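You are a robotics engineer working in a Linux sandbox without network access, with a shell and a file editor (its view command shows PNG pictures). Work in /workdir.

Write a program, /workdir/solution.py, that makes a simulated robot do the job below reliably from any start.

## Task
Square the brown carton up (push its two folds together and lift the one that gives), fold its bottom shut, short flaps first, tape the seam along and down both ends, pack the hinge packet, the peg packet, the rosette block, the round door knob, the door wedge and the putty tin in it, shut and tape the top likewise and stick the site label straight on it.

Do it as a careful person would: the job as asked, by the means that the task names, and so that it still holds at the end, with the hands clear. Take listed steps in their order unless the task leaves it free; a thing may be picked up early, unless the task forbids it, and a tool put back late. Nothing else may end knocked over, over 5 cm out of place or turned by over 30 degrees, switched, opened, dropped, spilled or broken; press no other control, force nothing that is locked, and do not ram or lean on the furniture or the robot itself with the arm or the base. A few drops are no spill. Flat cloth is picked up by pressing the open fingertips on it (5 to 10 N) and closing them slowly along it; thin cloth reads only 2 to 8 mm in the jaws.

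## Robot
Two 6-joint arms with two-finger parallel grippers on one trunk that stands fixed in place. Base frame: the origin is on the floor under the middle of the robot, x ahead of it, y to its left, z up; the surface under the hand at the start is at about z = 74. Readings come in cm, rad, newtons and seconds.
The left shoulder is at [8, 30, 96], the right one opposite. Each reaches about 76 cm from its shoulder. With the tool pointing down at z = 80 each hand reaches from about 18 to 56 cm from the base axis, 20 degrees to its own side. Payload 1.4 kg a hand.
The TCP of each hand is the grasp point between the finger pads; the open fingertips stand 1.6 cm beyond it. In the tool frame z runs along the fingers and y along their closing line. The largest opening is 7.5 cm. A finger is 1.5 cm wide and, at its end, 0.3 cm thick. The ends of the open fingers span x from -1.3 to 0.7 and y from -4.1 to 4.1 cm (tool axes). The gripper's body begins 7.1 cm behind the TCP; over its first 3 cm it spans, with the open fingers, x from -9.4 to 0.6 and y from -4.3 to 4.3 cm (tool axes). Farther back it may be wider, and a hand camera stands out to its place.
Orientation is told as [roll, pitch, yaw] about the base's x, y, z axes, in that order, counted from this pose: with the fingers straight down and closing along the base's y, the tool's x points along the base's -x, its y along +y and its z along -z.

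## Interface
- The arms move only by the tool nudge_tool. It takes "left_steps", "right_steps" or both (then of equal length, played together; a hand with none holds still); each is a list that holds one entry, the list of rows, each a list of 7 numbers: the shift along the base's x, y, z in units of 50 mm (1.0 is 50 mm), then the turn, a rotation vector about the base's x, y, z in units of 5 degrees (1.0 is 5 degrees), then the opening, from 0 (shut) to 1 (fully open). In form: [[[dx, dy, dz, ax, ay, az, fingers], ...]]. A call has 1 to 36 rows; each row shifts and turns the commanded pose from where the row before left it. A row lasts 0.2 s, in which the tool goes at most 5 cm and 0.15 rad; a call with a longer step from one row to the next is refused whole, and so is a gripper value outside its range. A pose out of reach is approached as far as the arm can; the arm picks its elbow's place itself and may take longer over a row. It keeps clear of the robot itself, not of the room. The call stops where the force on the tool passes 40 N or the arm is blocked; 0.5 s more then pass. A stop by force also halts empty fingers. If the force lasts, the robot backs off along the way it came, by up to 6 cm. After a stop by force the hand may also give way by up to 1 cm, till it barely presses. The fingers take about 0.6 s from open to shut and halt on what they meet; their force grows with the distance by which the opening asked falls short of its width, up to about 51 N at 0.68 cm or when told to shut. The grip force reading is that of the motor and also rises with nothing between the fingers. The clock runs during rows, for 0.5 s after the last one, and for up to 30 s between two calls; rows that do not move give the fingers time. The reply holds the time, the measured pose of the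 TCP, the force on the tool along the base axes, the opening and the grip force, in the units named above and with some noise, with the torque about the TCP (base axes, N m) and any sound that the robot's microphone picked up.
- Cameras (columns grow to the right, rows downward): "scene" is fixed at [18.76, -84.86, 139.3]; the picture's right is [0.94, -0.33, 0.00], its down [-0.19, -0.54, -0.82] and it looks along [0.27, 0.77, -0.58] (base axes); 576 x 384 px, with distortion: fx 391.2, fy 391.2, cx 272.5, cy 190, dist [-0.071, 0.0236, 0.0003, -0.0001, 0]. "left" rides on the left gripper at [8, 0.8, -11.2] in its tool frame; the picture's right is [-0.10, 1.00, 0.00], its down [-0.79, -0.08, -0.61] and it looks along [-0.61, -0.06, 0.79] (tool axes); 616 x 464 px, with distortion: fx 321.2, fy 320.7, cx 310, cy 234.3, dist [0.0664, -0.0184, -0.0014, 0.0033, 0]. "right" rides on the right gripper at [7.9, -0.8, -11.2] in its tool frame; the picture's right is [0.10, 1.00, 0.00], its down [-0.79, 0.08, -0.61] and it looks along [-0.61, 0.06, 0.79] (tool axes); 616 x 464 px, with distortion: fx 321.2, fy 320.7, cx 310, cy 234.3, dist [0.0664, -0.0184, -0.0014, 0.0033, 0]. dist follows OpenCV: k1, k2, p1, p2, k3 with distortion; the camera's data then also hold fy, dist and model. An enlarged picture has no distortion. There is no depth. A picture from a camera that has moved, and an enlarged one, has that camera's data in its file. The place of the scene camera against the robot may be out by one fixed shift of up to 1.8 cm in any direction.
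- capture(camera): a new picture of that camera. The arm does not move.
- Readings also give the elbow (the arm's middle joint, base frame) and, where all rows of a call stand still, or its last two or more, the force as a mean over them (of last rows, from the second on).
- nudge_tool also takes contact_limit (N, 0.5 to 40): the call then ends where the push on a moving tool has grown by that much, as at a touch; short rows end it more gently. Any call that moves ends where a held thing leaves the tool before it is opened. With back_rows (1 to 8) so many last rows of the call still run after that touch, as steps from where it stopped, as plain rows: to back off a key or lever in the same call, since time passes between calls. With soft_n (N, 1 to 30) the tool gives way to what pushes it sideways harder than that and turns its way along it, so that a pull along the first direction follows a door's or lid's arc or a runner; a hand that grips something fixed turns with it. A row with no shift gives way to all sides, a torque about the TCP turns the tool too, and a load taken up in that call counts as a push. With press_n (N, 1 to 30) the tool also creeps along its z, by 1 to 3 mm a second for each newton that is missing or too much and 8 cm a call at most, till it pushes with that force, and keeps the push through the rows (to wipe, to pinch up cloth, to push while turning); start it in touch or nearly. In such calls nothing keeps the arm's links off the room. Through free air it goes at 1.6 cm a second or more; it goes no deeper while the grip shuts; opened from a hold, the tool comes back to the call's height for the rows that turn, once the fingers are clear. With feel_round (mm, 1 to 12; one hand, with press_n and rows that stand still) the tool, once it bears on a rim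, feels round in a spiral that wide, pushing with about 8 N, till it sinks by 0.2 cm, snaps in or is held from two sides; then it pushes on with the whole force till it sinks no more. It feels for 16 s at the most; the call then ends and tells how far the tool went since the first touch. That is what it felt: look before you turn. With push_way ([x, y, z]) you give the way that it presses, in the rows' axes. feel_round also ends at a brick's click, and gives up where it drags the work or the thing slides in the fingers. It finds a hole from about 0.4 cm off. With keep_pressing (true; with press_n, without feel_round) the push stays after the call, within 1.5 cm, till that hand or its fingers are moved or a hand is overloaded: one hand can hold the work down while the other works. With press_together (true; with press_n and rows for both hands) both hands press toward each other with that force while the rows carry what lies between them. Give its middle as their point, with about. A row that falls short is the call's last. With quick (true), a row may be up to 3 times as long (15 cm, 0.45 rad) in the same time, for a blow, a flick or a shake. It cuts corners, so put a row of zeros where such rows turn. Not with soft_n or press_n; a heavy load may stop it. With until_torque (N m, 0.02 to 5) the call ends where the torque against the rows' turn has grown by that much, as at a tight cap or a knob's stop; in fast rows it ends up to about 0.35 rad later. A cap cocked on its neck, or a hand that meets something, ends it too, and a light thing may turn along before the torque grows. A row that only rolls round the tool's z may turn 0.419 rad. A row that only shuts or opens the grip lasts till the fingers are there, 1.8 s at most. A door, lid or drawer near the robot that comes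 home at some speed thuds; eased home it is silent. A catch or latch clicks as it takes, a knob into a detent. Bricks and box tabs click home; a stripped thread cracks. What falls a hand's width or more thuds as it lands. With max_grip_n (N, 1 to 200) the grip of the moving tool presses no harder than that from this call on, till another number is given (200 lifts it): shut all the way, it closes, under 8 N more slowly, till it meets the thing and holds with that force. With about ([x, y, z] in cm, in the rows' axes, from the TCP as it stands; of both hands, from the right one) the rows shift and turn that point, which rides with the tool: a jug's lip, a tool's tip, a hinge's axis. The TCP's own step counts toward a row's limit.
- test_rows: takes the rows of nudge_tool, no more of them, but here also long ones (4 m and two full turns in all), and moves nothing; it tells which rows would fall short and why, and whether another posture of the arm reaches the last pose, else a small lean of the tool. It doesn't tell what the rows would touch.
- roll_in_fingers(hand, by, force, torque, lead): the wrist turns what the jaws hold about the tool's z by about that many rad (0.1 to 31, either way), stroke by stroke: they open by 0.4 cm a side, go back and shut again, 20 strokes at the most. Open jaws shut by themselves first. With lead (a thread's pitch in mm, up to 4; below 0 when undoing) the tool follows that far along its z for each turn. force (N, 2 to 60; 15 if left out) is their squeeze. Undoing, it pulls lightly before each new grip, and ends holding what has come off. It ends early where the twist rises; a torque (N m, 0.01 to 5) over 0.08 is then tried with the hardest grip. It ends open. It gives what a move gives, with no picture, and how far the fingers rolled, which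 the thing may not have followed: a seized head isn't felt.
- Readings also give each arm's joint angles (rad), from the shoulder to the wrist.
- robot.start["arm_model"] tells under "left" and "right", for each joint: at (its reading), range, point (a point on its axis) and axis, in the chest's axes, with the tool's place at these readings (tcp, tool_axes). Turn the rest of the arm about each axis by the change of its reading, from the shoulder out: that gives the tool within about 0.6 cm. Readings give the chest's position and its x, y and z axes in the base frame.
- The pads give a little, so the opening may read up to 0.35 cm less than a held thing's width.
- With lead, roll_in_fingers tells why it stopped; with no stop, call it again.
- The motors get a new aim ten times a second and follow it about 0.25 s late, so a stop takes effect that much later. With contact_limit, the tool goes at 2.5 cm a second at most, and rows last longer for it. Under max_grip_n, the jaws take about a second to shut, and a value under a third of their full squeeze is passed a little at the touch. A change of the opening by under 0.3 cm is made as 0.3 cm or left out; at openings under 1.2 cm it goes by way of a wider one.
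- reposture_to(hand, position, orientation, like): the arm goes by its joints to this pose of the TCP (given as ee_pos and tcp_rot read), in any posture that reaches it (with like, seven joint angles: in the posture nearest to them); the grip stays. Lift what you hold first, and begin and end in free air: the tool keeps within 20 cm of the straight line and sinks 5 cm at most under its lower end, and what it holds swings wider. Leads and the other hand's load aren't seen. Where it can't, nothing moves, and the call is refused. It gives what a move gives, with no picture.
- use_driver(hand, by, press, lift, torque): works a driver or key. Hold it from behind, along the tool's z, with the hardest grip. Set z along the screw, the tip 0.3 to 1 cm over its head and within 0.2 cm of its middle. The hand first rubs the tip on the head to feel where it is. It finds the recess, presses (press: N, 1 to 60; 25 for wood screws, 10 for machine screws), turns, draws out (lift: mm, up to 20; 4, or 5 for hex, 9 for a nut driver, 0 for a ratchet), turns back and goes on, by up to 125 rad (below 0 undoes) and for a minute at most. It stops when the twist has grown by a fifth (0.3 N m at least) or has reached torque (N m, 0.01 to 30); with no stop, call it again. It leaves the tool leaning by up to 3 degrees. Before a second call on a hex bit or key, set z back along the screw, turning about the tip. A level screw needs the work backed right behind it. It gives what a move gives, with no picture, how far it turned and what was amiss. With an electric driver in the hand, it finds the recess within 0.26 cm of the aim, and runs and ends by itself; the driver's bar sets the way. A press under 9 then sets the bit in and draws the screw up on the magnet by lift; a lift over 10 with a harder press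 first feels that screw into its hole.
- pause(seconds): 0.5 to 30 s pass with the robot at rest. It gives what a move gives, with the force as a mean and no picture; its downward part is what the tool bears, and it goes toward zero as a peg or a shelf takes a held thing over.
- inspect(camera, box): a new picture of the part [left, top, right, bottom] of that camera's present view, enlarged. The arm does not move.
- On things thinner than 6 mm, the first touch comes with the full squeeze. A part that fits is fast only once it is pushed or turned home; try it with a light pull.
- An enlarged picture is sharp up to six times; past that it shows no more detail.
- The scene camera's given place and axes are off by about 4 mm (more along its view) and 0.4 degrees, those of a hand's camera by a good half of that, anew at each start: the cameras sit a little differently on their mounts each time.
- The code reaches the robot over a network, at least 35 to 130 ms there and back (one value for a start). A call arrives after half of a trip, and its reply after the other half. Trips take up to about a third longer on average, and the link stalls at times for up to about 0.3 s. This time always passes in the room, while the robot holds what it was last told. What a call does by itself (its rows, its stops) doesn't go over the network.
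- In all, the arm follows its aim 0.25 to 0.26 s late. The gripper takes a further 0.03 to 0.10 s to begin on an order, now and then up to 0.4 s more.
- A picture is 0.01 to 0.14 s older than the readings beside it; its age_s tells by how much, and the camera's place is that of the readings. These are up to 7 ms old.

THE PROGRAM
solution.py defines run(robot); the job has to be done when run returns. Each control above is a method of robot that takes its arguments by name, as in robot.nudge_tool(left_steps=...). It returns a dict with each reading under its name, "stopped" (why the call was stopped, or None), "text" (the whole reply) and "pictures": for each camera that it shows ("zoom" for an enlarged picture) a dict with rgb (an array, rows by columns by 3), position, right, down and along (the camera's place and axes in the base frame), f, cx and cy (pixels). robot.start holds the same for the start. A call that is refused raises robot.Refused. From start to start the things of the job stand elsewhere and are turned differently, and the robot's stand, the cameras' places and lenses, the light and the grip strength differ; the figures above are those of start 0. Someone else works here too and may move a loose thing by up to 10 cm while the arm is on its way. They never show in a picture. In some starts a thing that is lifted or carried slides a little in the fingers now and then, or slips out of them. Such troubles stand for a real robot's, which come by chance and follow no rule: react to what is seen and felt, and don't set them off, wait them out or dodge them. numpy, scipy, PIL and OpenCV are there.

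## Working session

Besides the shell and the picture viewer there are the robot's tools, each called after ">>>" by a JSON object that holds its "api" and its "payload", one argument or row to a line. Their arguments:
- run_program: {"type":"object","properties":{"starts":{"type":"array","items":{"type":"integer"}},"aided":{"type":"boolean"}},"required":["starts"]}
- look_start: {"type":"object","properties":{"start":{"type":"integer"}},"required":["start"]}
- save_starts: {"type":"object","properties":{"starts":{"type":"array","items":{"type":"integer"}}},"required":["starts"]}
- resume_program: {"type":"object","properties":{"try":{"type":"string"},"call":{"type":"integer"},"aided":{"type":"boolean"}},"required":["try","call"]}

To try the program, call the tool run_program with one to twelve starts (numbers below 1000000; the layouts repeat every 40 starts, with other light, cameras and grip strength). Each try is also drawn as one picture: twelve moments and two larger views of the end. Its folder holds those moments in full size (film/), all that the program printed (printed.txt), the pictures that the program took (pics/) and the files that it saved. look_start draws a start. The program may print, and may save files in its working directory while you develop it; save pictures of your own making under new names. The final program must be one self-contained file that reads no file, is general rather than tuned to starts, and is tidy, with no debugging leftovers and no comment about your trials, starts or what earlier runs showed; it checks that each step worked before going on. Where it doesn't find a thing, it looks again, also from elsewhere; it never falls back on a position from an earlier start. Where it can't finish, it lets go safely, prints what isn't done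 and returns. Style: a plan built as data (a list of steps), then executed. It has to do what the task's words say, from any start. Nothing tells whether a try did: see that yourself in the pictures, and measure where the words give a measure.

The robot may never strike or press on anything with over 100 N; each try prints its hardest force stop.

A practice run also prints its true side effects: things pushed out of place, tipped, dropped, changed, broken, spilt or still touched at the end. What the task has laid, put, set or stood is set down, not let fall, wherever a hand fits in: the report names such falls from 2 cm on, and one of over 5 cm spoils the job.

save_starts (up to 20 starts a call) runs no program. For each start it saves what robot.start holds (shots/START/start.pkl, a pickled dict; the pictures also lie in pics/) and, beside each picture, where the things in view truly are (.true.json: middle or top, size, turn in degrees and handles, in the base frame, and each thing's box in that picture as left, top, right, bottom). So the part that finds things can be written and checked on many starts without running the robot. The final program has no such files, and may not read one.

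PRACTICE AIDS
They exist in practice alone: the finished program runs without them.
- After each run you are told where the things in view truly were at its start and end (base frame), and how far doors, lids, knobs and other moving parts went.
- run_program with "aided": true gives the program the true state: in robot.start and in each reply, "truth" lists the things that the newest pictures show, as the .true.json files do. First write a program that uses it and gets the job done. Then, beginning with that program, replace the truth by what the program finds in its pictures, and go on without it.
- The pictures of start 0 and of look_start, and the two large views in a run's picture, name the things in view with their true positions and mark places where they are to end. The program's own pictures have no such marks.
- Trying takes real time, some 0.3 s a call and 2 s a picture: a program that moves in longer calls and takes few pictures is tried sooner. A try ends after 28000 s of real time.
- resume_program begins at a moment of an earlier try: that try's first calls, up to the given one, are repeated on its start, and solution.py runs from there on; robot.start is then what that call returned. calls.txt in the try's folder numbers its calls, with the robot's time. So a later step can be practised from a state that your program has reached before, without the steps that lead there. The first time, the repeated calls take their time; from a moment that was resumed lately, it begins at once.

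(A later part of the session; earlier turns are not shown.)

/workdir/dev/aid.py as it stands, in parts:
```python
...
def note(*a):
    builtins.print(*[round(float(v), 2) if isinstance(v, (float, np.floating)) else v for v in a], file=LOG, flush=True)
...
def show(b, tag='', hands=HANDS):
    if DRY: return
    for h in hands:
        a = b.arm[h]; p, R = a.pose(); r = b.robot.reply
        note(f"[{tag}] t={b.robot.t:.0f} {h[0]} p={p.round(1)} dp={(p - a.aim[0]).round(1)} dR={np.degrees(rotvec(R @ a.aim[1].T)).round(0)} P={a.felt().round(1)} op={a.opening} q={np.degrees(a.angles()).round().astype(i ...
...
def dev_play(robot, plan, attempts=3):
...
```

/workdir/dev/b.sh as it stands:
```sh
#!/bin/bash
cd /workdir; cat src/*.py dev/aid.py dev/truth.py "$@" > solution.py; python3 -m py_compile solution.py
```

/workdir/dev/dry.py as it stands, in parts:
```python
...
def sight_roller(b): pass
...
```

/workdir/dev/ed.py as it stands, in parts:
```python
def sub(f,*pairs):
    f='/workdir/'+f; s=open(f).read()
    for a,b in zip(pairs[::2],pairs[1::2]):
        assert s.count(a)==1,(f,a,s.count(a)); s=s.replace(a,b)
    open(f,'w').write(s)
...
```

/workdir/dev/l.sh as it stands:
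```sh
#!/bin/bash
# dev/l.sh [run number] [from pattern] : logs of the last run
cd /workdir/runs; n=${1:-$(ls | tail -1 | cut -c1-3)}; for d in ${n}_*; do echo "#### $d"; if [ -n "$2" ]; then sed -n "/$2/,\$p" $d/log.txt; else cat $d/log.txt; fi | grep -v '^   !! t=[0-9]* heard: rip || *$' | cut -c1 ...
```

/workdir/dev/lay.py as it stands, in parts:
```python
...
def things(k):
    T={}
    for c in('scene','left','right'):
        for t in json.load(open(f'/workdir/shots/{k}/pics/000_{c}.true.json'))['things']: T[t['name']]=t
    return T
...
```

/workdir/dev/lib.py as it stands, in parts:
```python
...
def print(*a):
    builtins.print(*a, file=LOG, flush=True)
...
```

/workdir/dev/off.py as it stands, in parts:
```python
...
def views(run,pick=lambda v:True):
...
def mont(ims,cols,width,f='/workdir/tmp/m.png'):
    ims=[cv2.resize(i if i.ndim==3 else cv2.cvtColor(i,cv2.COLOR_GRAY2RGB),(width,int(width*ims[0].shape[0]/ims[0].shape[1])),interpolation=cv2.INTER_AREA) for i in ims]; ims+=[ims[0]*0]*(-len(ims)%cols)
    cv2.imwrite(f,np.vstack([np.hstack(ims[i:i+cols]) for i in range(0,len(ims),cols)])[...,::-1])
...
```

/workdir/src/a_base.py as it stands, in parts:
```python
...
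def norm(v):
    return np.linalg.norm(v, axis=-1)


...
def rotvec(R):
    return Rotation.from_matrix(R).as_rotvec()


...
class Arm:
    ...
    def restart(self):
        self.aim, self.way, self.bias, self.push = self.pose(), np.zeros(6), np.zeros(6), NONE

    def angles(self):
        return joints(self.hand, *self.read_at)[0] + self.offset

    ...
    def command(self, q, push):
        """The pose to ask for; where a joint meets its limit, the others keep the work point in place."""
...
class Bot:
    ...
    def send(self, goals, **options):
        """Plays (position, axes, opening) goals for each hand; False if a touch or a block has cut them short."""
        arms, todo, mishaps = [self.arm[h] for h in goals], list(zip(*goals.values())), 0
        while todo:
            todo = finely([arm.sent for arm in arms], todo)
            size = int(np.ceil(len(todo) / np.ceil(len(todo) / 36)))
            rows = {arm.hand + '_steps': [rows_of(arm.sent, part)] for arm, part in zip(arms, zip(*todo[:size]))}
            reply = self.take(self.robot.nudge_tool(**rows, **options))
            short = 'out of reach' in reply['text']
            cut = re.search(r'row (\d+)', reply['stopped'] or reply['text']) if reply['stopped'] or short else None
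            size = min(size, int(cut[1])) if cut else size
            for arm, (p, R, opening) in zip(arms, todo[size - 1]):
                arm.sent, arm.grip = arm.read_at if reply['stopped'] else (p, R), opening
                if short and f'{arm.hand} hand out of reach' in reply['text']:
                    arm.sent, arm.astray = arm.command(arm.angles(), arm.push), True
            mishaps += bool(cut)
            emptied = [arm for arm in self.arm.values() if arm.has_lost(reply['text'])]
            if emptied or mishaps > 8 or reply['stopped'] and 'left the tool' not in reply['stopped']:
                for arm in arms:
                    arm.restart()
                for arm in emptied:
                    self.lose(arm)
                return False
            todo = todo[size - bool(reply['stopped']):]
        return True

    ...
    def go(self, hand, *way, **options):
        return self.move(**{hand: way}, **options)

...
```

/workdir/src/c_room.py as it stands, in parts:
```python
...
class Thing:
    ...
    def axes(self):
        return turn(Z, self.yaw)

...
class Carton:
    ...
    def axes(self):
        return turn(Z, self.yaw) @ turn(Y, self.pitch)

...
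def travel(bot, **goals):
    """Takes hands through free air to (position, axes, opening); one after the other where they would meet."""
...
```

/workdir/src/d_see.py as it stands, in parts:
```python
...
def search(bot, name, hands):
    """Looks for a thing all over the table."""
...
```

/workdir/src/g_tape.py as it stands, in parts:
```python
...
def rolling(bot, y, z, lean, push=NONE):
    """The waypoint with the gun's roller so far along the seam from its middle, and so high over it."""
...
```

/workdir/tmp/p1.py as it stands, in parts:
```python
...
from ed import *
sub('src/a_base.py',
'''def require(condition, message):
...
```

```bash
cd /workdir && for s in 0 2 7 8 17; do echo "# $s"; grep -h "<in> t=[0-9]* [a-z]\{3,5\} \|<in> t=[0-9]* door\|<in> t=[0-9]* peg\|put in" runs/094_start$s/log.txt | cut -c1-100; grep -h -A0 "<over> t=[0-9]* xy" runs/094_start$s/log.txt | tail -1 | cut -c1-100; grep -h "<pinch> t" runs/094_start$s/log.txt | tail -1| cut -c1-100; done
```

```text
# 0
put in hinge packet (180, 5, 0.0)
   <in> t=567 hinge  err [ 0.  -0.4] dz -0.3 yaw 0 tilt 3 op 5.76
put in door wedge (0, 35, 1.3)
   <in> t=602 door   err [-0.   0.4] dz 0.0 yaw 1 tilt 0 op 4.51
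put in peg packet (0, 5, -0.65)
   <in> t=637 peg p  err [-0.2 -0.1] dz -0.3 yaw 0 tilt 4 op 5.41
put in rosette block (0, 40, 0.0)
   <in> t=675 roset  err [-0.4 -1. ] dz 0.0 yaw 0 tilt 0 op 6.48
put in round door knob (0, 10, 0.0)
   <in> t=707 round  err [-0.1 -0.1] dz -0.4 yaw 0 tilt 4 op 5.71
put in putty tin (0, 15, 0.0)
   <in> t=760 putty  err [-0.7 -0.8] dz -0.4 yaw 0 tilt 3 op 6.27
   <over> t=798 xy=[39.5  0.6] yaw=0 skew=2 up=[151 141   4  -4] lo=[90 90 90 90] op 7.46 7.5
   <pinch> t=812 xy=[39.5  0.6] yaw=0 skew=2 up=[92 86  0  1] lo=[90 90 90 90] op 0.27 0.27
# 2
put in rosette block (0, 40, 0.0)
   <in> t=873 roset  err [-0.2  1.3] dz 0.0 yaw -1 tilt 0 op 6.51
put in hinge packet (0, 5, 0.0)
   <in> t=906 hinge  err [0.3 0.1] dz -0.3 yaw 0 tilt 3 op 5.78
put in door wedge (180, 50, -1.3)
   <in> t=943 door   err [0.2 0.8] dz 0.0 yaw -2 tilt 0 op 4.51
put in peg packet (0, 10, -1.9500000000000002)
   <in> t=985 peg p  err [ 0.5 -0.1] dz -0.3 yaw -1 tilt 3 op 5.42
put in round door knob (0, 15, 0.0)
put in putty tin (0, 15, 0.0)
   <in> t=1101 putty  err [-0.2 -0.2] dz -0.4 yaw 0 tilt 3 op 6.3
put in round door knob (0, 15, 0.0)
   <in> t=1152 round  err [0.  0.3] dz -0.4 yaw 0 tilt 3 op 5.71
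   <over> t=1191 xy=[43.2 -0.6] yaw=-1 skew=2 up=[151 141   1  -6] lo=[90 90 90 90] op 7.5 7.5
   <pinch> t=1204 xy=[43.1 -0.7] yaw=-2 skew=2 up=[92 86  0  0] lo=[90 90 90 90] op 0.27 0.27
# 7
put in door wedge (0, 40, 1.3)
   <in> t=747 door   err [ 0.7 -0.1] dz 0.0 yaw 2 tilt 0 op 4.5
put in peg packet (180, 10, -1.9500000000000002)
   <in> t=812 peg p  err [0.2 0.5] dz -0.3 yaw -2 tilt 4 op 5.43
put in hinge packet (0, 10, -1.9500000000000002)
   <in> t=854 hinge  err [-0.1  0.1] dz -0.3 yaw 1 tilt 3 op 5.77
put in rosette block (0, 45, 0.0)
   <in> t=905 roset  err [-0.1 -1.4] dz 0.0 yaw 0 tilt 0 op 6.45
put in putty tin (0, 10, 0.0)
   <in> t=942 putty  err [-0.2  0.9] dz -0.4 yaw 0 tilt 3 op 6.32
put in round door knob (0, 10, 0.0)
   <in> t=1017 round  err [-0.  -0.7] dz -0.5 yaw 0 tilt 4 op 5.75
   <over> t=1056 xy=[39.3  0.2] yaw=-0 skew=2 up=[132 141   2   1] lo=[90 90 90 90] op 7.49 7.49
   <pinch> t=1070 xy=[39.3  0.1] yaw=-1 skew=2 up=[80 86  0  1] lo=[90 90 90 90] op 0.26 0.26
# 8
put in hinge packet (180, 5, 0.0)
   <in> t=569 hinge  err [-0.2 -0.2] dz -0.3 yaw 1 tilt 5 op 5.68
put in rosette block (0, 40, 0.0)
   <in> t=603 roset  err [-0.4 -0.4] dz 0.1 yaw 0 tilt 1 op 6.48
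put in door wedge (180, 50, -1.3)
   <in> t=661 door   err [0.6 0.7] dz 0.0 yaw 0 tilt 0 op 4.52
put in peg packet (0, 5, -1.3)
   <in> t=715 peg p  err [-0.1 -0.5] dz -0.3 yaw 1 tilt 3 op 5.44
put in round door knob (0, 10, 0.0)
   <in> t=747 round  err [0.2 0.2] dz -0.4 yaw 0 tilt 3 op 5.72
put in putty tin (0, 15, 0.0)
   <in> t=784 putty  err [-0.5 -0.4] dz -0.4 yaw 0 tilt 3 op 6.36
   <over> t=823 xy=[38.4 -0. ] yaw=-0 skew=1 up=[150 141   5  -2] lo=[90 90 90 90] op 7.5 7.5
   <pinch> t=836 xy=[37.9 -0. ] yaw=-1 skew=1 up=[92 86  0  0] lo=[90 90 90 90] op 0.28 0.28
# 17
put in hinge packet (0, 10, -1.3)
   <in> t=606 hinge  err [ 0.  -0.6] dz 0.0 yaw 1 tilt 0 op 5.67
put in rosette block (0, 40, 0.0)
   <in> t=642 roset  err [-0.1 -0.7] dz 0.0 yaw 2 tilt 0 op 6.48
put in door wedge (180, 50, -1.3)
   <in> t=686 door   err [ 0.5 -0.8] dz 0.0 yaw -1 tilt 0 op 4.48
put in peg packet (0, 10, -1.9500000000000002)
   <in> t=728 peg p  err [ 0.1 -0.1] dz -0.3 yaw 0 tilt 4 op 5.43
put in putty tin (0, 10, 0.0)
   <in> t=758 putty  err [ 0.  -0.6] dz 0.0 yaw 0 tilt 0 op 6.26
put in round door knob (0, 5, 0.0)
   <in> t=813 round  err [ 0.2 -1.1] dz -0.5 yaw 0 tilt 4 op 5.72
   <over> t=852 xy=[40.2 -1.5] yaw=-1 skew=2 up=[154 141   3   0] lo=[90 90 90 90] op 7.51 7.45
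   <pinch> t=911 xy=[39.4 -5.1] yaw=-5 skew=1 up=[94 88 37 38] lo=[90 90 90 90] op 0.27 0.27
```

```bash
cd /workdir && for s in 0 2 7 17; do echo "# $s"; grep -h "   tape \|check_strip" runs/094_start$s/log.txt | cut -c1-120; done
```

```text
# 0
   tape left [99 99 99 99 99 99]
   tape right [-52 -49 -50 -52 -50 -50]
   tape left [ 99  99  99 -46 -48 -46 -48 -46 -48 -47 -47 -46 -46 -48 -47  99  99 -49 -44 -46]
   tape right [-51 -45 -46 -46 -45 -47 -47 -48 -48 -47 -45 -47 -45 -42 -41 -42 -42  99  99  99]
== 16 check_strip t=356.9 call=169 cpu=2
   tape left [99 99 99 99 99 99]
   tape right [-53 -56 -55 -57 -51 -53]
   tape left [ 99  99 -47 -49 -45 -48 -49 -49 -50 -49 -48 -49 -47 -49 -47 -48  99 -49 -49 -47]
   tape right [-49 -46 -46 -48 -47 -47 -42 -44 -44 -41 -38 -36 -29 -28 -26 -20 -15  -9  99  99]
== 25 check_strip t=480.1 call=224 cpu=2
   tape left [99 99 99 99 99 99]
   tape right [-55 -57 -55 -57 -52 -56]
   tape left [-51 -49 -49 -49 -49 -48 -47 -47 -47 -49 -50 -50 -48 -48 -53 -46 -47 -47 -48 -48]
   tape right [-49 -42 -47 -47 -43 -43 -43 -44 -39 -35 -37 -35 -32 -29 -28 -22 -21 -17 -13  99]
== 42 check_strip t=923.9 call=435 cpu=2
   tape left [99 99 99 99 99 99]
   tape right [-53 -54 -52 -49 -50 -54]
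   tape left [-52 -50 -50 -48 -49 -50 -50 -50 -47 -52 -51 -51 -52 -50 -51 -48 -47 -47 -49 -51]
   tape right [-47 -49 -49 -47 -46 -48 -46 -44 -42 -41 -41 -38 -37 -33 -29 -24 -19 -16  99  99]
== 51 check_strip t=1047.9 call=492 cpu=1
# 2
   tape left [99 99 99 99 99 99]
   tape right [ 1  0  1  2  1 -6]
FAILED in 16 check_strip t=345 call=167 Doubt('the tape is not down the end of the carton')  | require:33 < check_strip:
   tape left [99 99 99 99 99 99]
   tape right [-48 -46 -49 -51 -51 -52]
   tape left [ 99  99  99 -52 -50 -51 -49 -50 -52 -51 -52 -51 -50 -51 -49  99  99  99  99  99]
   tape right [-50 -47 -46 -45 -47 -46 -46 -46 -45 -46 -44 -43 -46 -44 -43 -41 -40  99  99  99]
FAILED in 16 check_strip t=448 call=217 Doubt('the tape is not along the seam')  | require:33 < check_strip:1832
   tape left [99 99 99 99 99 99]
   tape right [-45 -45 -48 -49 -50 -52]
   tape left [ 99  99  99 -52 -53 -51 -52 -51 -52 -52 -51 -50 -51 -52 -51  99  99  99  99  99]
   tape right [-49 -48 -49 -47 -48 -47 -45 -47 -46 -47 -47 -45 -47 -45 -44 -45 -42  99  99  99]
FAILED in 16 check_strip t=555 call=268 Doubt('the tape is not along the seam')  | require:33 < check_strip:1832
   tape left [99 99 99 99 99 99]
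   tape right [-51 -51 -53 -53 -53 -56]
   tape left [ 99  99 -52 -52 -53 -54 -52 -53 -54 -53 -51 -53 -52 -50 -49  99  99  99  99 -49]
   tape right [-51 -50 -48 -48 -47 -48 -47 -45 -46 -43 -41 -40 -37 -35 -31 -29 -24  99  99  99]
FAILED in 25 check_strip t=680 call=326 Doubt('the tape is not along the seam')  | require:33 < check_strip:1832
   tape left [99 99 99 99 99 99]
   tape right [-53 -52 -55 -54 -54 -56]
   tape left [ 99  99 -52 -53 -54 -54 -54 -53 -54 -54 -53 -53 -53 -50 -50  99  99  99 -49 -50]
   tape right [-51 -48 -50 -50 -51 -49 -47 -47 -44 -45 -42 -40 -38 -38 -33 -31 -28 -24  99  99]
== 25 check_strip t=785.7 call=376 cpu=2
   tape left [99 99 99 99 99 99]
   tape right [-56 -54 -55 -53 -56 -56]
   tape left [ 99  99  99  99 -52 -54 -54 -51 -51 -53 -51 -52 -51 -51 -52 -53 -49 -51 -51 -49]
   tape right [-52 -50 -50 -49 -49 -47 -46 -46 -44 -41 -41 -41 -39 -38 -34 -33 -30 -27 -24 -21]
== 42 check_strip t=1313.8 call=638 cpu=1
   tape left [99 99 99 99 99 99]
   tape right [-53 -53 -52 -53 -53 -53]
   tape left [ 99  99  99  99 -57 -58 -56 -56 -55 -54 -54 -56 -54 -52 -52 -51 -50 -49 -50 -48]
   tape right [-54 -50 -51 -52 -51 -51 -51 -49 -49 -48 -47 -44 -42 -38 -37 -33 -32 -29 -24  99]
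== 51 check_strip t=1435.5 call=694 cpu=1
# 7
   tape left [99 99 99 99 99 99]
   tape right [ 4  1  4  1  0 -3]
FAILED in 16 check_strip t=399 call=196 Doubt('the tape is not down the end of the carton')  | require:33 < check_strip:
   tape left [99 99 99 99 99 99]
   tape right [-48 -62 -54 -60 -56 -62]
   tape left [ 99  99  99 -52 -55 -50 -54 -51 -54 -54 -54 -54 -52 -55 -52 -55 -58 -58 -57 -58]
   tape right [-57 -56 -58 -55 -56 -55 -56 -50 -53 -47 -48 -47 -46 -48 -42 -40 -35 -35 -36  99]
== 16 check_strip t=517.0 call=249 cpu=2
   tape left [99 99 99 99 99 99]
   tape right [-56 -53 -55 -57 -56 -54]
   tape left [ 99  99  99  99 -52 -52 -51 -49 -53 -52 -55 -54 -53 -54 -53 -53 -55 -55 -55 -56]
   tape right [-61 -54 -53 -52 -53 -49 -54 -52 -47 -50 -49 -46 -46 -42 -43 -41 -38 -31  99  99]
== 25 check_strip t=645.4 call=306 cpu=2
# 17
   tape left [99 99 99 99 99 99]
   tape right [-40 -44 -43 -48 -48 -47]
   tape left [ 99 -44 -38 -37 -39 -37 -37 -39 -38 -39 -39 -40 -39 -40 -40  99  99  99 -42 -41]
   tape right [-45 -46 -47 -47 -44 -45 -43 -43 -42 -45 -43 -39 -40 -40 -38 -38 -38  99  99  99]
== 16 check_strip t=351.1 call=168 cpu=2
   tape left [99 99 99 99 99 99]
   tape right [-57 -58 -56 -55 -55 -55]
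   tape left [99 99 99 99 99 99]
   tape right [-54 -58 -58 -57 -57 -58]
   tape left [99 99 99 99 99 99]
   tape right [ -9 -14 -16 -19 -25 -28]
   tape left [ 99 -41 -37 -37 -38 -39 -39 -39 -39 -38 -39 -39 -38 -38 -40 -38  99  99  99 -39]
   tape right [-49 -48 -48 -46 -46 -43 -43 -42 -44 -41 -40 -37 -34 -31 -32 -28 -25 -21  99  99]
   tape left [ 99  99  99  99  99 -37 -36 -39 -38 -37 -37 -38 -38 -37 -38 -39  99  99  99  99]
   tape right [-32 -31 -29  99  99  99  99 -13  -4   3  10  13  17  22  24  26  27  28  30  27]
   tape left [-28 -38 -38 -37 -37 -37 -39 -38 -39 -40 -41 -39 -40 -41 -41 -41 -41 -42 -42 -43]
   tape right [-46 -44 -43 -43  99  99  99 -45 -42 -44 -44 -43 -43 -43 -41 -42 -41 -41  99  99]
== 25 check_strip t=506.3 call=237 cpu=11
   tape left [99 99 99 99 99 99]
   tape right [-57 -56 -55 -57 -56 -52]
   tape left [-38 -43 -42 -43 -43 -42 -42 -40 -41 -40 -43 -41 -41 -40 -41 -43 -42 -42 -43 -44]
   tape right [-50 -47 -46 -48 -44 -45 -44 -43 -44 -42 -40 -38 -35 -34 -30 -26 -25 -19  99  99]
== 42 check_strip t=1029.7 call=480 cpu=1
   tape left [99 99 99 99 99 99]
   tape right [-59 -61 -56 -54 -58 -54]
   tape left [ 99 -44 -42 -42 -42 -42 -42 -41 -42 -40 -40 -43 -42 -42 -42 -41 -41 -42 -41 -43]
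   tape right [-47 -49 -49 -49 -48 -46 -44 -45 -42 -43 -40 -38 -38 -35 -34 -31 -27 -23 -21 -17]
== 51 check_strip t=1161.9 call=541 cpu=1
```

```bash
cd /workdir && cat > tmp/a.py <<'E'
import sys; sys.path.insert(0,'dev')
from off import *
ims=[]
for run in ('094_start2','094_start7'):
    V,D=views(run,lambda v:v.tag=='check_strip')
    print(run,[(v.camera,round(v.t)) for v in V])
    for v in V:
        if v.t<700 and (run[-1]=='2' and round(v.t) in range(340,460) or run[-1]=='7' and v.t<420 or v.t>600 and run[-1]=='2'): ims.append(v.rgb[::-1,::-1].copy())
mont(ims[:8],4,400)
E
python3 tmp/a.py
```

```text
094_start2 [('left', 345), ('right', 345), ('left', 448), ('right', 448), ('left', 555), ('right', 555), ('left', 680), ('right', 680), ('left', 786), ('right', 786), ('left', 1314), ('right', 1314), ('left', 1436), ('right', 1436)]
094_start7 [('left', 399), ('right', 399), ('left', 517), ('right', 517), ('left', 645), ('right', 645)]
```

View /workdir/tmp/m.png

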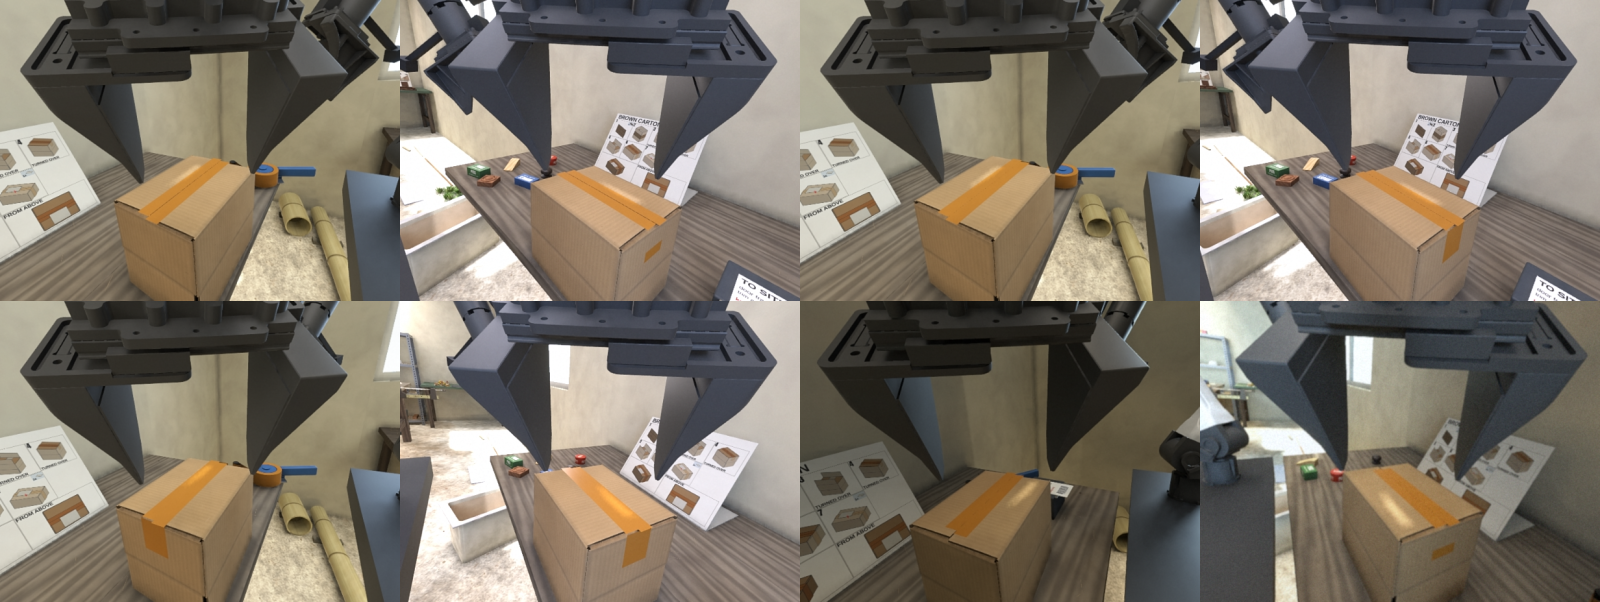

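```bash
cd /workdir && for s in 2 7; do echo "# $s"; sed -n '/== 12 fetch_gun/,/== 13/p' runs/094_start$s/log.txt | sed 's/ skew=.*//' | cut -c1-150 | head -44; done; echo; sed -n '/== 12 fetch_gun/,/== 13/p' runs/094_start0/log.txt | sed 's/ skew=.*//' | cut -c1-150 | head -20
```

```text
# 2
== 12 fetch_gun t=277.7 call=139 cpu=2
   sight 0.82 -0.5 0.1
   <sight> t=285  centre err [-0.1 -0.2  0.4] rot [-0.  1.  1.] roller [ -0.7 -16.    2.9] P [-2. -0.  2.] xy=[42.6 -6.8] yaw=-1
[  0.24 -15.6    2.89]
   <roll> t=289  centre err [ 0.3 -0.1  0.4] rot [-0.  1.  0.] roller [ -0.4 -15.5  -6.8] P [-3. -0.  2.] xy=[42.6 -6.8] yaw=-1
[  0.38 -15.15  -6.46]
   <roll> t=292  centre err [0.4 0.3 0.4] rot [-0.  1.  1.] roller [ -1.  -13.5  -7.4] P [-2.  5.  3.] xy=[42.6 -6.8] yaw=-1
[ -0.2  -12.72  -6.9 ]
   !! t=295 heard: rip || 
   <roll> t=295  centre err [ 0.5 -0.2  0.4] rot [-0.  1.  0.] roller [ -0.5 -13.9  -1.1] P [-1. -0.  1.] xy=[42.6 -6.5] yaw=-1
[  0.23 -13.46  -0.64]
   <roll> t=298  centre err [ 0.4 -0.1  0.3] rot [-0.  2.  0.] roller [ -0.4 -10.7   2.4] P [-1. -0.  1.] xy=[42.6 -6.7] yaw=-1
[  0.16 -10.21   2.81]
   !! t=301 heard: snap, rip || 
   <roll> t=301  centre err [0.1 0.  0.2] rot [-0.  2.  1.] roller [ -0.8 -10.4   0.9] P [ 3.  1. -9.] xy=[42.5 -6.8] yaw=-1
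[-0.48 -9.91  1.08]
   !! t=304 heard: rip, rip, rip || 
   <roll> t=304  centre err [ 0.2 -0.1  0.2] rot [-0.  3.  0.] roller [-0.1 -1.4  0.9] P [-0.  1. -6.] xy=[42.5 -6.8] yaw=-1
[-0.02 -1.    1.1 ]
   !! t=316 heard: rip, rip || 
   <end> t=316  centre err [ 0.4 -0.1  0.2] rot [-0.  2.  1.] roller [ 0.2 12.6  1.2] P [-1. -0.  1.] xy=[42.6 -6.8] yaw=-1
== 13 lay_tape t=315.8 call=155 cpu=0
== 12 fetch_gun t=380.8 call=189 cpu=2
   sight 0.83 -0.8 0.1
   <sight> t=389  centre err [-0.  -0.3  0.5] rot [-0.  1. -0.] roller [ -0.5 -15.8   3.2] P [-1. -0.  1.] xy=[42.9 -6.8] yaw=-1
[  0.46 -15.65   3.15]
   <roll> t=393  centre err [ 0.7 -0.1  0.4] rot [-0.  1. -0.] roller [ -0.6 -15.   -7.2] P [-4. -2.  4.] xy=[42.9 -6.8] yaw=-1
[  0.29 -14.78  -6.53]
   <roll> t=395  centre err [0.7 0.2 0.4] rot [-0.  1.  0.] roller [ -0.8 -13.4  -7.7] P [-5.  3.  5.] xy=[42.9 -6.8] yaw=-1
[  0.04 -12.73  -6.85]
   !! t=398 heard: rip || 
   <roll> t=398  centre err [ 0.8 -0.2  0.4] rot [-0.  1. -0.] roller [ -0.4 -13.7  -1.4] P [-2. -1.  2.] xy=[42.9 -6.8] yaw=-1
[  0.44 -13.57  -0.61]
   <roll> t=402  centre err [ 0.7 -0.1  0.3] rot [-0.  1.  1.] roller [ -0.2 -10.6   2.4] P [-0. -0.  1.] xy=[42.9 -6.8] yaw=-1
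[  0.39 -10.05   3.13]
   !! t=404 heard: rip || 
   <roll> t=404  centre err [0.4 0.  0.3] rot [-0.  1.  1.] roller [ -0.7 -10.8   0.9] P [ 1.  1. -8.] xy=[42.9 -6.8] yaw=-1
[ -0.12 -10.17   1.38]
   !! t=407 heard: rip, rip, rip || 
   <roll> t=407  centre err [ 0.5 -0.   0.2] rot [-0.  2.  0.] roller [-0.1 -1.2  0.9] P [-1.  0. -6.] xy=[42.9 -6.8] yaw=-1
[ 0.3  -0.67  1.39]
   !! t=419 heard: rip, rip || 
   <end> t=419  centre err [ 0.8 -0.1  0.2] rot [-0.  1.  1.] roller [-0.2 12.9  1.2] P [ 0. -0.  1.] xy=[42.9 -6.8] yaw=-1
== 13 lay_tape t=419.2 call=205 cpu=0
# 7
== 12 fetch_gun t=326.3 call=167 cpu=1
   sight 0.79 -0.7 -1.1
   <sight> t=335  centre err [-0.5 -0.1 -0.3] rot [-1.  4. -1.] roller [ -0.1 -16.3   3.2] P [-0. -0.  1.] xy=[39.4 -1.7] yaw=2
[  0.23 -15.54   2.62]
   <roll> t=340  centre err [ 0.4  0.1 -0. ] rot [-0.  1.  0.] roller [ -1.3 -15.8  -7.4] P [-1. -1.  2.] xy=[39.4 -1.7] yaw=2
[  0.06 -14.84  -6.95]
   <roll> t=342  centre err [0.5 0.4 0. ] rot [-0.  1.  0.] roller [ -1.7 -13.3  -7.6] P [-2.  4.  3.] xy=[39.4 -1.7] yaw=2
[ -0.3  -12.17  -7.07]
   !! t=345 heard: rip || 
   <roll> t=345  centre err [ 0.4 -0.   0.1] rot [-0.  1. -0.] roller [ -1.1 -13.7  -0.6] P [-0. -0.  0.] xy=[39.4 -1.7] yaw=2
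[  0.38 -13.01  -0.29]
   <roll> t=349  centre err [0.3 0.2 0.1] rot [-0.  1.  0.] roller [ -1.3 -11.4   2.3] P [ 2.  0. -1.] xy=[39.4 -1.7] yaw=2
[  0.02 -10.21   2.73]
   <roll> t=351  centre err [0.1 0.3 0. ] rot [-0.  1.  1.] roller [ -1.4 -11.4   0.9] P [ 3.  2. -9.] xy=[39.4 -1.7] yaw=2
[ -0.23 -10.09   1.06]
   !! t=354 heard: snap, rip, rip, rip || 
   <roll> t=354  centre err [0.2 0.3 0.2] rot [-0.  1. -0.] roller [-0.8 -1.4  0.9] P [-0.  0. -6.] xy=[39.4 -1.7] yaw=2
[ 0.18 -0.29  1.06]
   !! t=367 heard: rip, rip || 
   <end> t=367  centre err [0.4 0.1 0.2] rot [-0.  2.  0.] roller [-0.4 12.2  1. ] P [-0. -0.  1.] xy=[39.4 -1.7] yaw=2
== 13 lay_tape t=367.2 call=183 cpu=0
== 12 fetch_gun t=446.6 call=221 cpu=3
   sight 0.8 -0.9 -0.5
   <sight> t=455  centre err [-0.5 -0.1  0.1] rot [-0.  2. -1.] roller [  0.  -15.5   4.1] P [ 3.  1. -2.] xy=[39.4 -1.7] yaw=2
[  0.24 -15.44   3.45]
   <roll> t=460  centre err [0.3 0.1 0. ] rot [-0.  1. -1.] roller [ -0.1 -15.1  -7. ] P [-0. -0.  1.] xy=[39.4 -1.7] yaw=2
[  0.23 -14.84  -6.77]
   <roll> t=462  centre err [0.4 0.4 0.1] rot [-0.  1.  0.] roller [ -0.8 -13.5  -7.8] P [-1.  5.  2.] xy=[39.4 -1.7] yaw=2
[ -0.33 -12.71  -7.22]
   !! t=465 heard: rip || 
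   <roll> t=465  centre err [0.4 0.  0.2] rot [-0.  1.  0.] roller [ -0.1 -13.6  -0.8] P [ 1.  0. -1.] xy=[39.4 -1.7] yaw=2
[  0.36 -13.21  -0.37]
   <roll> t=469  centre err [ 0.3 -0.1  0.3] rot [-0.  1.  0.] roller [ -0.2 -10.5   2.8] P [ 1.  0. -1.] xy=[39.4 -1.7] yaw=2
[  0.35 -10.1    3.17]
   !! t=471 heard: rip || 
   <roll> t=471  centre err [0.1 0.2 0.3] rot [-0.  1.  0.] roller [ -0.8 -11.    0.9] P [ 3.  2. -8.] xy=[39.4 -1.7] yaw=2
[ -0.28 -10.36   1.06]
   !! t=474 heard: rip, rip || 
   <roll> t=474  centre err [0.2 0.3 0.2] rot [-0.  1.  1.] roller [-0.2 -1.1  0.8] P [-0.  0. -6.] xy=[39.4 -1.7] yaw=2
[ 0.22 -0.25  1.09]
   !! t=487 heard: rip, rip || 
   <end> t=487  centre err [0.4 0.1 0.2] rot [-0.  1.  1.] roller [-0.1 12.6  0.8] P [ 0. -0.  1.] xy=[39.5 -1.7] yaw=2
== 13 lay_tape t=486.8 call=237 cpu=0

== 12 fetch_gun t=288.7 call=141 cpu=2
   sight 0.8 -0.4 0.1
   <sight> t=296  centre err [-0.1 -0.1  1. ] rot [-1.  3.  0.] roller [ -0.3 -15.6   3.1] P [ 0. -0.  0.] xy=[40.1 -7. ] yaw=-0
[  0.21 -15.46   2.97]
   <roll> t=300  centre err [ 0.3 -0.1  0.9] rot [-1.  3. -1.] roller [ -0.2 -15.   -7.1] P [-1. -0.  2.] xy=[40.1 -7. ] yaw=-0
[  0.19 -15.01  -6.87]
   <roll> t=303  centre err [0.3 0.4 1. ] rot [-1.  3.  0.] roller [ -0.4 -13.4  -7.2] P [-1.  5.  1.] xy=[40.1 -7. ] yaw=-0
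[  0.03 -12.77  -6.76]
   !! t=306 heard: rip || 
   <roll> t=306  centre err [0.3 0.  1. ] rot [-1.  3.  0.] roller [  0.2 -13.7  -0.4] P [ 1. -0. -1.] xy=[40.1 -6.8] yaw=-0
[  0.62 -13.16  -0.05]
   <roll> t=310  centre err [0.3 0.1 1.1] rot [-1.  3.  1.] roller [ -0.  -10.8   2.8] P [ 2.  0. -1.] xy=[40.1 -6.8] yaw=-0
[  0.43 -10.22   3.11]
   !! t=312 heard: rip || 
   <roll> t=312  centre err [0.1 0.3 1. ] rot [-1.  4.  1.] roller [ -0.6 -11.    0.9] P [ 3.  1. -9.] xy=[40.1 -6.9] yaw=-0
[ -0.33 -10.28   1.  ]
   !! t=315 heard: rip, rip, rip || 
   <roll> t=315  centre err [0.  0.2 0.9] rot [-1.  4.  0.] roller [ 0.4 -1.4  1. ] P [-1.  0. -6.] xy=[40.1 -6.9] yaw=-0
[ 0.45 -0.86  1.01]
   !! t=327 heard: rip, rip || 
```

```bash
cd /workdir && cat dev/x2.py dev/x5.py dev/ed.py; tail -12 dev/truth.py; python3 - <<'E'
import re,glob,numpy as np
rows=[]
for f in sorted(glob.glob('/workdir/runs/09[2-4]*/log.txt')):
    seq=[]
    for l in open(f):
        if '<sight>' in l: seq=[]
        m=re.search(r'<(sight|roll|end)>.*roller \[([^\]]*)\] P \[([^\]]*)\]',l)
        if m: seq.append(list(map(float,m[2].split())))
        if '<end>' in l and len(seq)==8: rows.append(seq)
R=np.array(rows); np.set_printoptions(precision=2,suppress=True); print(len(R)); print('mean',R.mean(0).T); print('sd',R.std(0).T); print(R[:,2,0])
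E
```

```text
def run(robot): dev_play(robot, PLAN)
def wide(bot):
    rng = np.random.default_rng(1)
    for h in HANDS:
        o = 'left' if h == 'right' else 'right'
        travel(bot, **{o: (*posture(o, ASIDE), 1)})
        Q = []
        while len(Q) < 34:
            q = np.radians([rng.uniform(-40, 75), rng.uniform(-25, 60), rng.uniform(40, 150), rng.uniform(-60, 80), rng.uniform(20, 150), rng.uniform(-105, 105)])
            p, R = chain(h, q)[:2]
            eye, ray = p + R @ vec(8, 0, -11.2), R @ unit(vec(-.3, 0, 1))
            if ray[2] > -.45 or abs(joints(h, p, R)[0] - q).max() > .01: continue
            d = (TABLE - eye[2]) / ray[2]; hit = eye + d * ray
            B = body(h, q, 7.5)
            if 22 < d < 50 and 42 < hit[0] < 68 and -25 < hit[1] < 40 and (B[:, 2] - B[:, 3]).min() > 85 and B[:, 0].max() < 60 and room(B[:-3], [PLATFORM]) > 2 and gap(B, body(o, np.radians(ASIDE), 7.5)) > 4: Q.append(q)
        at = joints(h, *bot.arm[h].aim)[0]
        while Q:
            at = Q.pop(int(np.argmin([abs(q - at).max() for q in Q])))
            travel(bot, **{h: (*chain(h, at)[:2], 1)})
            bot.wait(0.5)
            if not DRY: bot.look(h).way = bot.arm[h].way.copy()
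def run(robot): dev_play(robot, [(calibrate,), (take_stock,), (wide,)])
def sub(f,*pairs):
    f='/workdir/'+f; s=open(f).read()
    for a,b in zip(pairs[::2],pairs[1::2]):
        assert s.count(a)==1,(f,a,s.count(a)); s=s.replace(a,b)
    open(f,'w').write(s)
def redo(f,name,text):
    """replace a top-level def"""
    import re
    f='/workdir/'+f; s=open(f).read(); m=re.search(r'^(def|class) '+name+r'\b.*?(?=^\S|\Z)',s,re.S|re.M); assert m,name
    tail=s[m.end():]; open(f,'w').write(s[:m.start()]+text.strip('\n')+('\n\n\n' if tail else '\n')+tail)
    t = to_robot(bot, true_thing(P.truth, name)); F = want.axes if TURNS[name] else np.eye(3)
    note(f'   <{tag}> t={P.t:.0f}', name[:5], '' if name in P.fresh else 'STALE', 'err', ((t.centre - want.centre) @ np.eye(3))[:2].round(1), 'dz', t.foot - want.foot, 'yaw', round(wrap(t.yaw - want.yaw, TURNS[name] or 1e-3)), 'tilt', P.truth[name].get('tilt'), 'op', bot.left.opening)
def spy_label(bot, tag, box=None):
    if DRY: return
    P = bot.robot
    if not P.truth: return
    p, R = bot.right.pose(); c = P.capture(camera='scene')['pictures']['scene']; d = p - vec(*c['position']); z = d @ vec(*c['along'])
    u, v = c['cx'] + c['f'] * (d @ vec(*c['right'])) / z, c['cy'] + c['f'] * (d @ vec(*c['down'])) / z; w = 14 * c['f'] / z
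    try: P.inspect(camera='scene', box=[int(max(0, u - w)), int(max(0, v - w * .7)), int(min(575, u + w)), int(min(383, v + w * .7))])
    except Exception as e: note(e)
    P.capture(camera='right'); t = P.truth.get('site label'); tf = bot.known.get('tf', NONE)
    note(f'   <{tag}> t={P.t:.0f} tips', bot.right.tips().round(1), 'op', bot.right.opening, *(((turn(Z, tf[2]) @ vec(*t['centre']) + vec(*tf[:2], 0)).round(1), 'yaw', t['yaw'] + 90 + tf[2], 'tilt', t['tilt'], t['foot_top_z'], t['size'], '' if 'site label' in P.fresh else 'STALE') if t else ()))
28
mean [[ -0.     0.07  -0.28   0.14   0.08  -0.4    0.08   0.19]
 [-15.62 -14.93 -13.51 -13.61 -10.41 -10.51  -1.18  12.79]
 [  3.51  -6.73  -7.23  -0.89   2.73   0.89   0.9    1.11]]
sd [[0.66 0.52 0.51 0.48 0.4  0.44 0.32 0.34]
 [0.42 0.42 0.1  0.28 0.46 0.53 0.47 0.51]
 [0.41 0.54 0.39 0.59 0.39 0.06 0.05 0.37]]
[-0.7 -0.3 -0.1 -0.9 -0.4 -0.1 -0.2 -0.7 -0.4  0.2  0.3  0.6 -0.7  0.4
 -0.2  0.3 -1.  -0.8 -0.6 -0.1 -0.4  0.3  0.3 -1.7 -0.8 -0.  -0.2  0.1]
```

```bash
cd /workdir && python3 - <<'E'
import sys; sys.path.insert(0,'dev')
from ed import *
sub('src/a_base.py',
"""                arm.sent, arm.grip = arm.read_at if reply['stopped'] else (p, R), opening
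                if short and f'{arm.hand} hand out of reach' in reply['text']:
                    arm.sent, arm.astray = arm.command(arm.angles(), arm.push), True
""",
"""                arm.sent, arm.grip = (p, R), opening
                if short and f'{arm.hand} hand out of reach' in reply['text']:
                    arm.sent, arm.astray = arm.command(arm.angles(), arm.push), True
            for arm in self.arm.values() if reply['stopped'] else ():
                arm.sent, arm.astray = arm.read_at, True
""",
"""                for arm in arms:
                    arm.restart()
""",
"""                for arm in self.arm.values() if reply['stopped'] else arms:
                    arm.restart()
""")
E
grep -h "left the tool" runs/09*/log.txt | cut -c1-260 | sort | uniq | head -8
cat > dev/x3.py <<'E'
def probe(bot):
    along = bot.things['carton'].axes[:, 1]
    travel(bot, right=rolling(bot, -16, 4, 8)[:3])
    bot.go('right', rolling(bot, -15.5, 3.2, 8), settle=1)
    sight_roller(bot)
    bot.go('right', rolling(bot, -15, -6.6, 8), step=1.5, settle=2)
    for f in (0, 3, 4, 5, 5.5, 6, 6.5, 7, 7.5, 8, 9):
        a = bot.right
        try:
            bot.go('right', rolling(bot, -13.4, -6.6, 8, f * along), step=0.5, rest=3)
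        except Trouble as e:
            note('stop at', f); show(bot, 'stop'); break
        r = bot.robot.reply
        note(f, 'dp', (a.sent[0] - a.read_at[0]).round(1), norm(a.sent[0] - a.read_at[0]), 'dR', np.degrees(norm(rotvec(a.sent[1] @ a.read_at[1].T))), r['right_contact_force'], r['right_moment'], bot.heard); show(bot, 'p', ['right'])
def run(robot): dev_play(robot, [('x', [(always, probe)] * 14)], 1)
E
dev/b.sh dev/x3.py
```

```text
   !! t=124 heard: thud | stopped in row 5 (left hand): the held thing left the tool; the commanded pose is now the measured one || stopped in row 5 (left hand): the held thing left the tool; the commanded pose is now the measured one
   !! t=292 heard: thud, thud, thud | stopped in row 21 (right hand): the held thing left the tool; the commanded pose is now the measured one || stopped in row 21 (right hand): the held thing left the tool; the commanded pose is now the measured one
   !! t=354 heard: thud | stopped in row 7 (right hand): the held thing left the tool; the commanded pose is now the measured one || stopped in row 7 (right hand): the held thing left the tool; the commanded pose is now the measured one
   !! t=717 stopped in row 1 (left hand): the held thing left the tool; the commanded pose is now the measured one || stopped in row 1 (left hand): the held thing left the tool; the commanded pose is now the measured one
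```

>>> {"api": "resume_program", "payload": {
  "try": "094_start9",
  "call": 140,
  "aided": true
}}

```text
start 9: the program ran to its end; ended at 291 s after 2 calls; force stops 0; side effects: site carton back bottom is still touched; site carton front bottom is still touched; site tape gun is still touched; site tape gun does not stay where it was left; picture: runs/095_start9/film.png
truly, at the start (base frame, cm): brown carton middle [49.5, 22.0, 74.2], turned -88.0 degrees; hinge packet middle [40.8, 40.5, 75.4], turned -28.0 degrees; brown carton inside top [45.1, 21.8, 82.8], turned -88.0 degrees; peg packet middle [73.4, 47.2, 75.7], turned -77.0 degrees; rosette block middle [53.8, 51.0, 75.2], turned -68.0 degrees; round door knob middle [45.4, 58.0, 75.9], turned 170.0 degrees; door wedge middle [65.3, 38.6, 75.5], turned -10.0 degrees; putty tin middle [64.9, 55.9, 75.7], turned -59.0 degrees; site label middle [63.0, -31.9, 81.5], turned -97.0 degrees; brown carton back bottom flap middle [40.8, 4.7, 75.2], turned to 0.0 degrees (shut 90.0, open 0.0); brown carton right bottom flap middle [41.3, 1.2, 74.5], turned to -0.0 degrees (shut 90.0, open 0.0); brown carton left bottom flap middle [40.4, 25.2, 74.9], turned to 0.0 degrees (shut 90.0, open 0.0); brown carton back wall middle [50.2, 5.0, 75.2], turned to 178.0 degrees (shut 90.0, open 0.0); brown carton front bottom flap middle [40.2, 21.6, 74.2], turned to 0.0 degrees (shut 90.0, open 0.0); brown carton left wall middle [49.4, 25.5, 74.9], turned to 2.0 degrees (shut 90.0, open 0.0); brown carton back top flap middle [59.6, 5.4, 75.2], turned to 0.0 degrees (shut 90.0, open 0.0)
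truly, at the end (base frame, cm): brown carton middle [35.2, -3.3, 87.6], turned -90.0 degrees; hinge packet middle [40.8, 40.5, 75.4], turned -28.0 degrees; brown carton inside top [43.9, -3.3, 92.1], turned -90.0 degrees; peg packet middle [73.4, 47.2, 75.7], turned -77.0 degrees; rosette block middle [53.8, 51.0, 75.2], turned -68.0 degrees; round door knob middle [45.4, 58.0, 75.9], turned 170.0 degrees; door wedge middle [65.3, 38.6, 75.5], turned -10.0 degrees; putty tin middle [64.9, 55.9, 75.7], turned -59.0 degrees; site label middle [63.0, -31.9, 81.5], turned -97.0 degrees; brown carton left bottom flap middle [43.7, 4.3, 91.9], turned to 95.4 degrees (shut 90.0, open 0.0); brown carton left wall middle [43.8, 8.6, 87.6], turned to 87.8 degrees (shut 90.0, open 0.0); blue tape gun middle [41.8, -26.5, 108.4], turned 121.0 degrees; brown carton back bottom flap middle [48.2, -3.9, 92.8], turned to 88.7 degrees (shut 90.0, open 0.0); brown carton front bottom flap middle [39.5, -3.3, 92.8], turned to 89.3 degrees (shut 90.0, open 0.0); brown carton back wall middle [52.5, -3.9, 87.6], turned to 92.2 degrees (shut 90.0, open 0.0); brown carton left top flap middle [43.8, 8.6, 78.7], turned to 0.0 degrees (shut 90.0, open 0.0)
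truly, parts that move: brown carton back bottom flap turns from 90 (shut) to 0 (open) degrees: 0 at the start, -3.6 to 90.4 on the way, 88.7 at the end; brown carton right bottom flap turns from 90 (shut) to 0 (open) degrees: -0 at the start, -1.4 to 165.7 on the way, 96.9 at the end; brown carton left bottom flap turns from 90 (shut) to 0 (open) degrees: 0 at the start, 0 to 163.3 on the way, 95.4 at the end; brown carton back wall turns from 90 (shut) to 0 (open) degrees: 178 at the start, 45 to 178 on the way, 92.2 at the end; brown carton front bottom flap turns from 90 (shut) to 0 (open) degrees: 0 at the start, -1 to 90.4 on the way, 89.3 at the end; brown carton left wall turns from 90 (shut) to 0 (open) degrees: 2 at the start, 2 to 135 on the way, 87.8 at the end; brown carton back top flap turns from 90 (shut) to 0 (open) degrees: 0 at the start, 0 to 1 on the way, 0.7 at the end; brown carton left top flap turns from 90 (shut) to 0 (open) degrees: 0 at the start, 0 to 0 on the way, 0 at the end
```

```bash
cd /workdir && W=200 dev/l.sh
```

```text
#### 095_start9
resumed /workdir/runs/094_start9/index.pkl 285.6 0.04 fetch_gun
   !! t=291 stopped in row 21 (right hand): the arm was blocked; the commanded pose is now the measured one || stopped in row 21 (right hand): the arm was blocked; the commanded pose is now the measur
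FAILED in 13 probe t=291 call=141 Trouble('a move was stopped')  | require:33 < move:316 < travel:821 < probe:2514
[fail] t=291 l p=[43.6  4.4 94.3] dp=[0. 0. 0.] dR=[0. 0. 0.] P=[0. 0. 0.] op=5.4 q=[ 26  26  84  48  54 -56] lag=[0 0 0 0 0 0]
[fail] t=291 r p=[ 41.4 -26.1 115.8] dp=[0. 0. 0.] dR=[0. 0. 0.] P=[ 0.3  0.7 -4.5] op=2.18 q=[ 10 -34 128   0  99   8] lag=[0 0 0 0 0 0]
GAVE UP x Trouble('a move was stopped')
```

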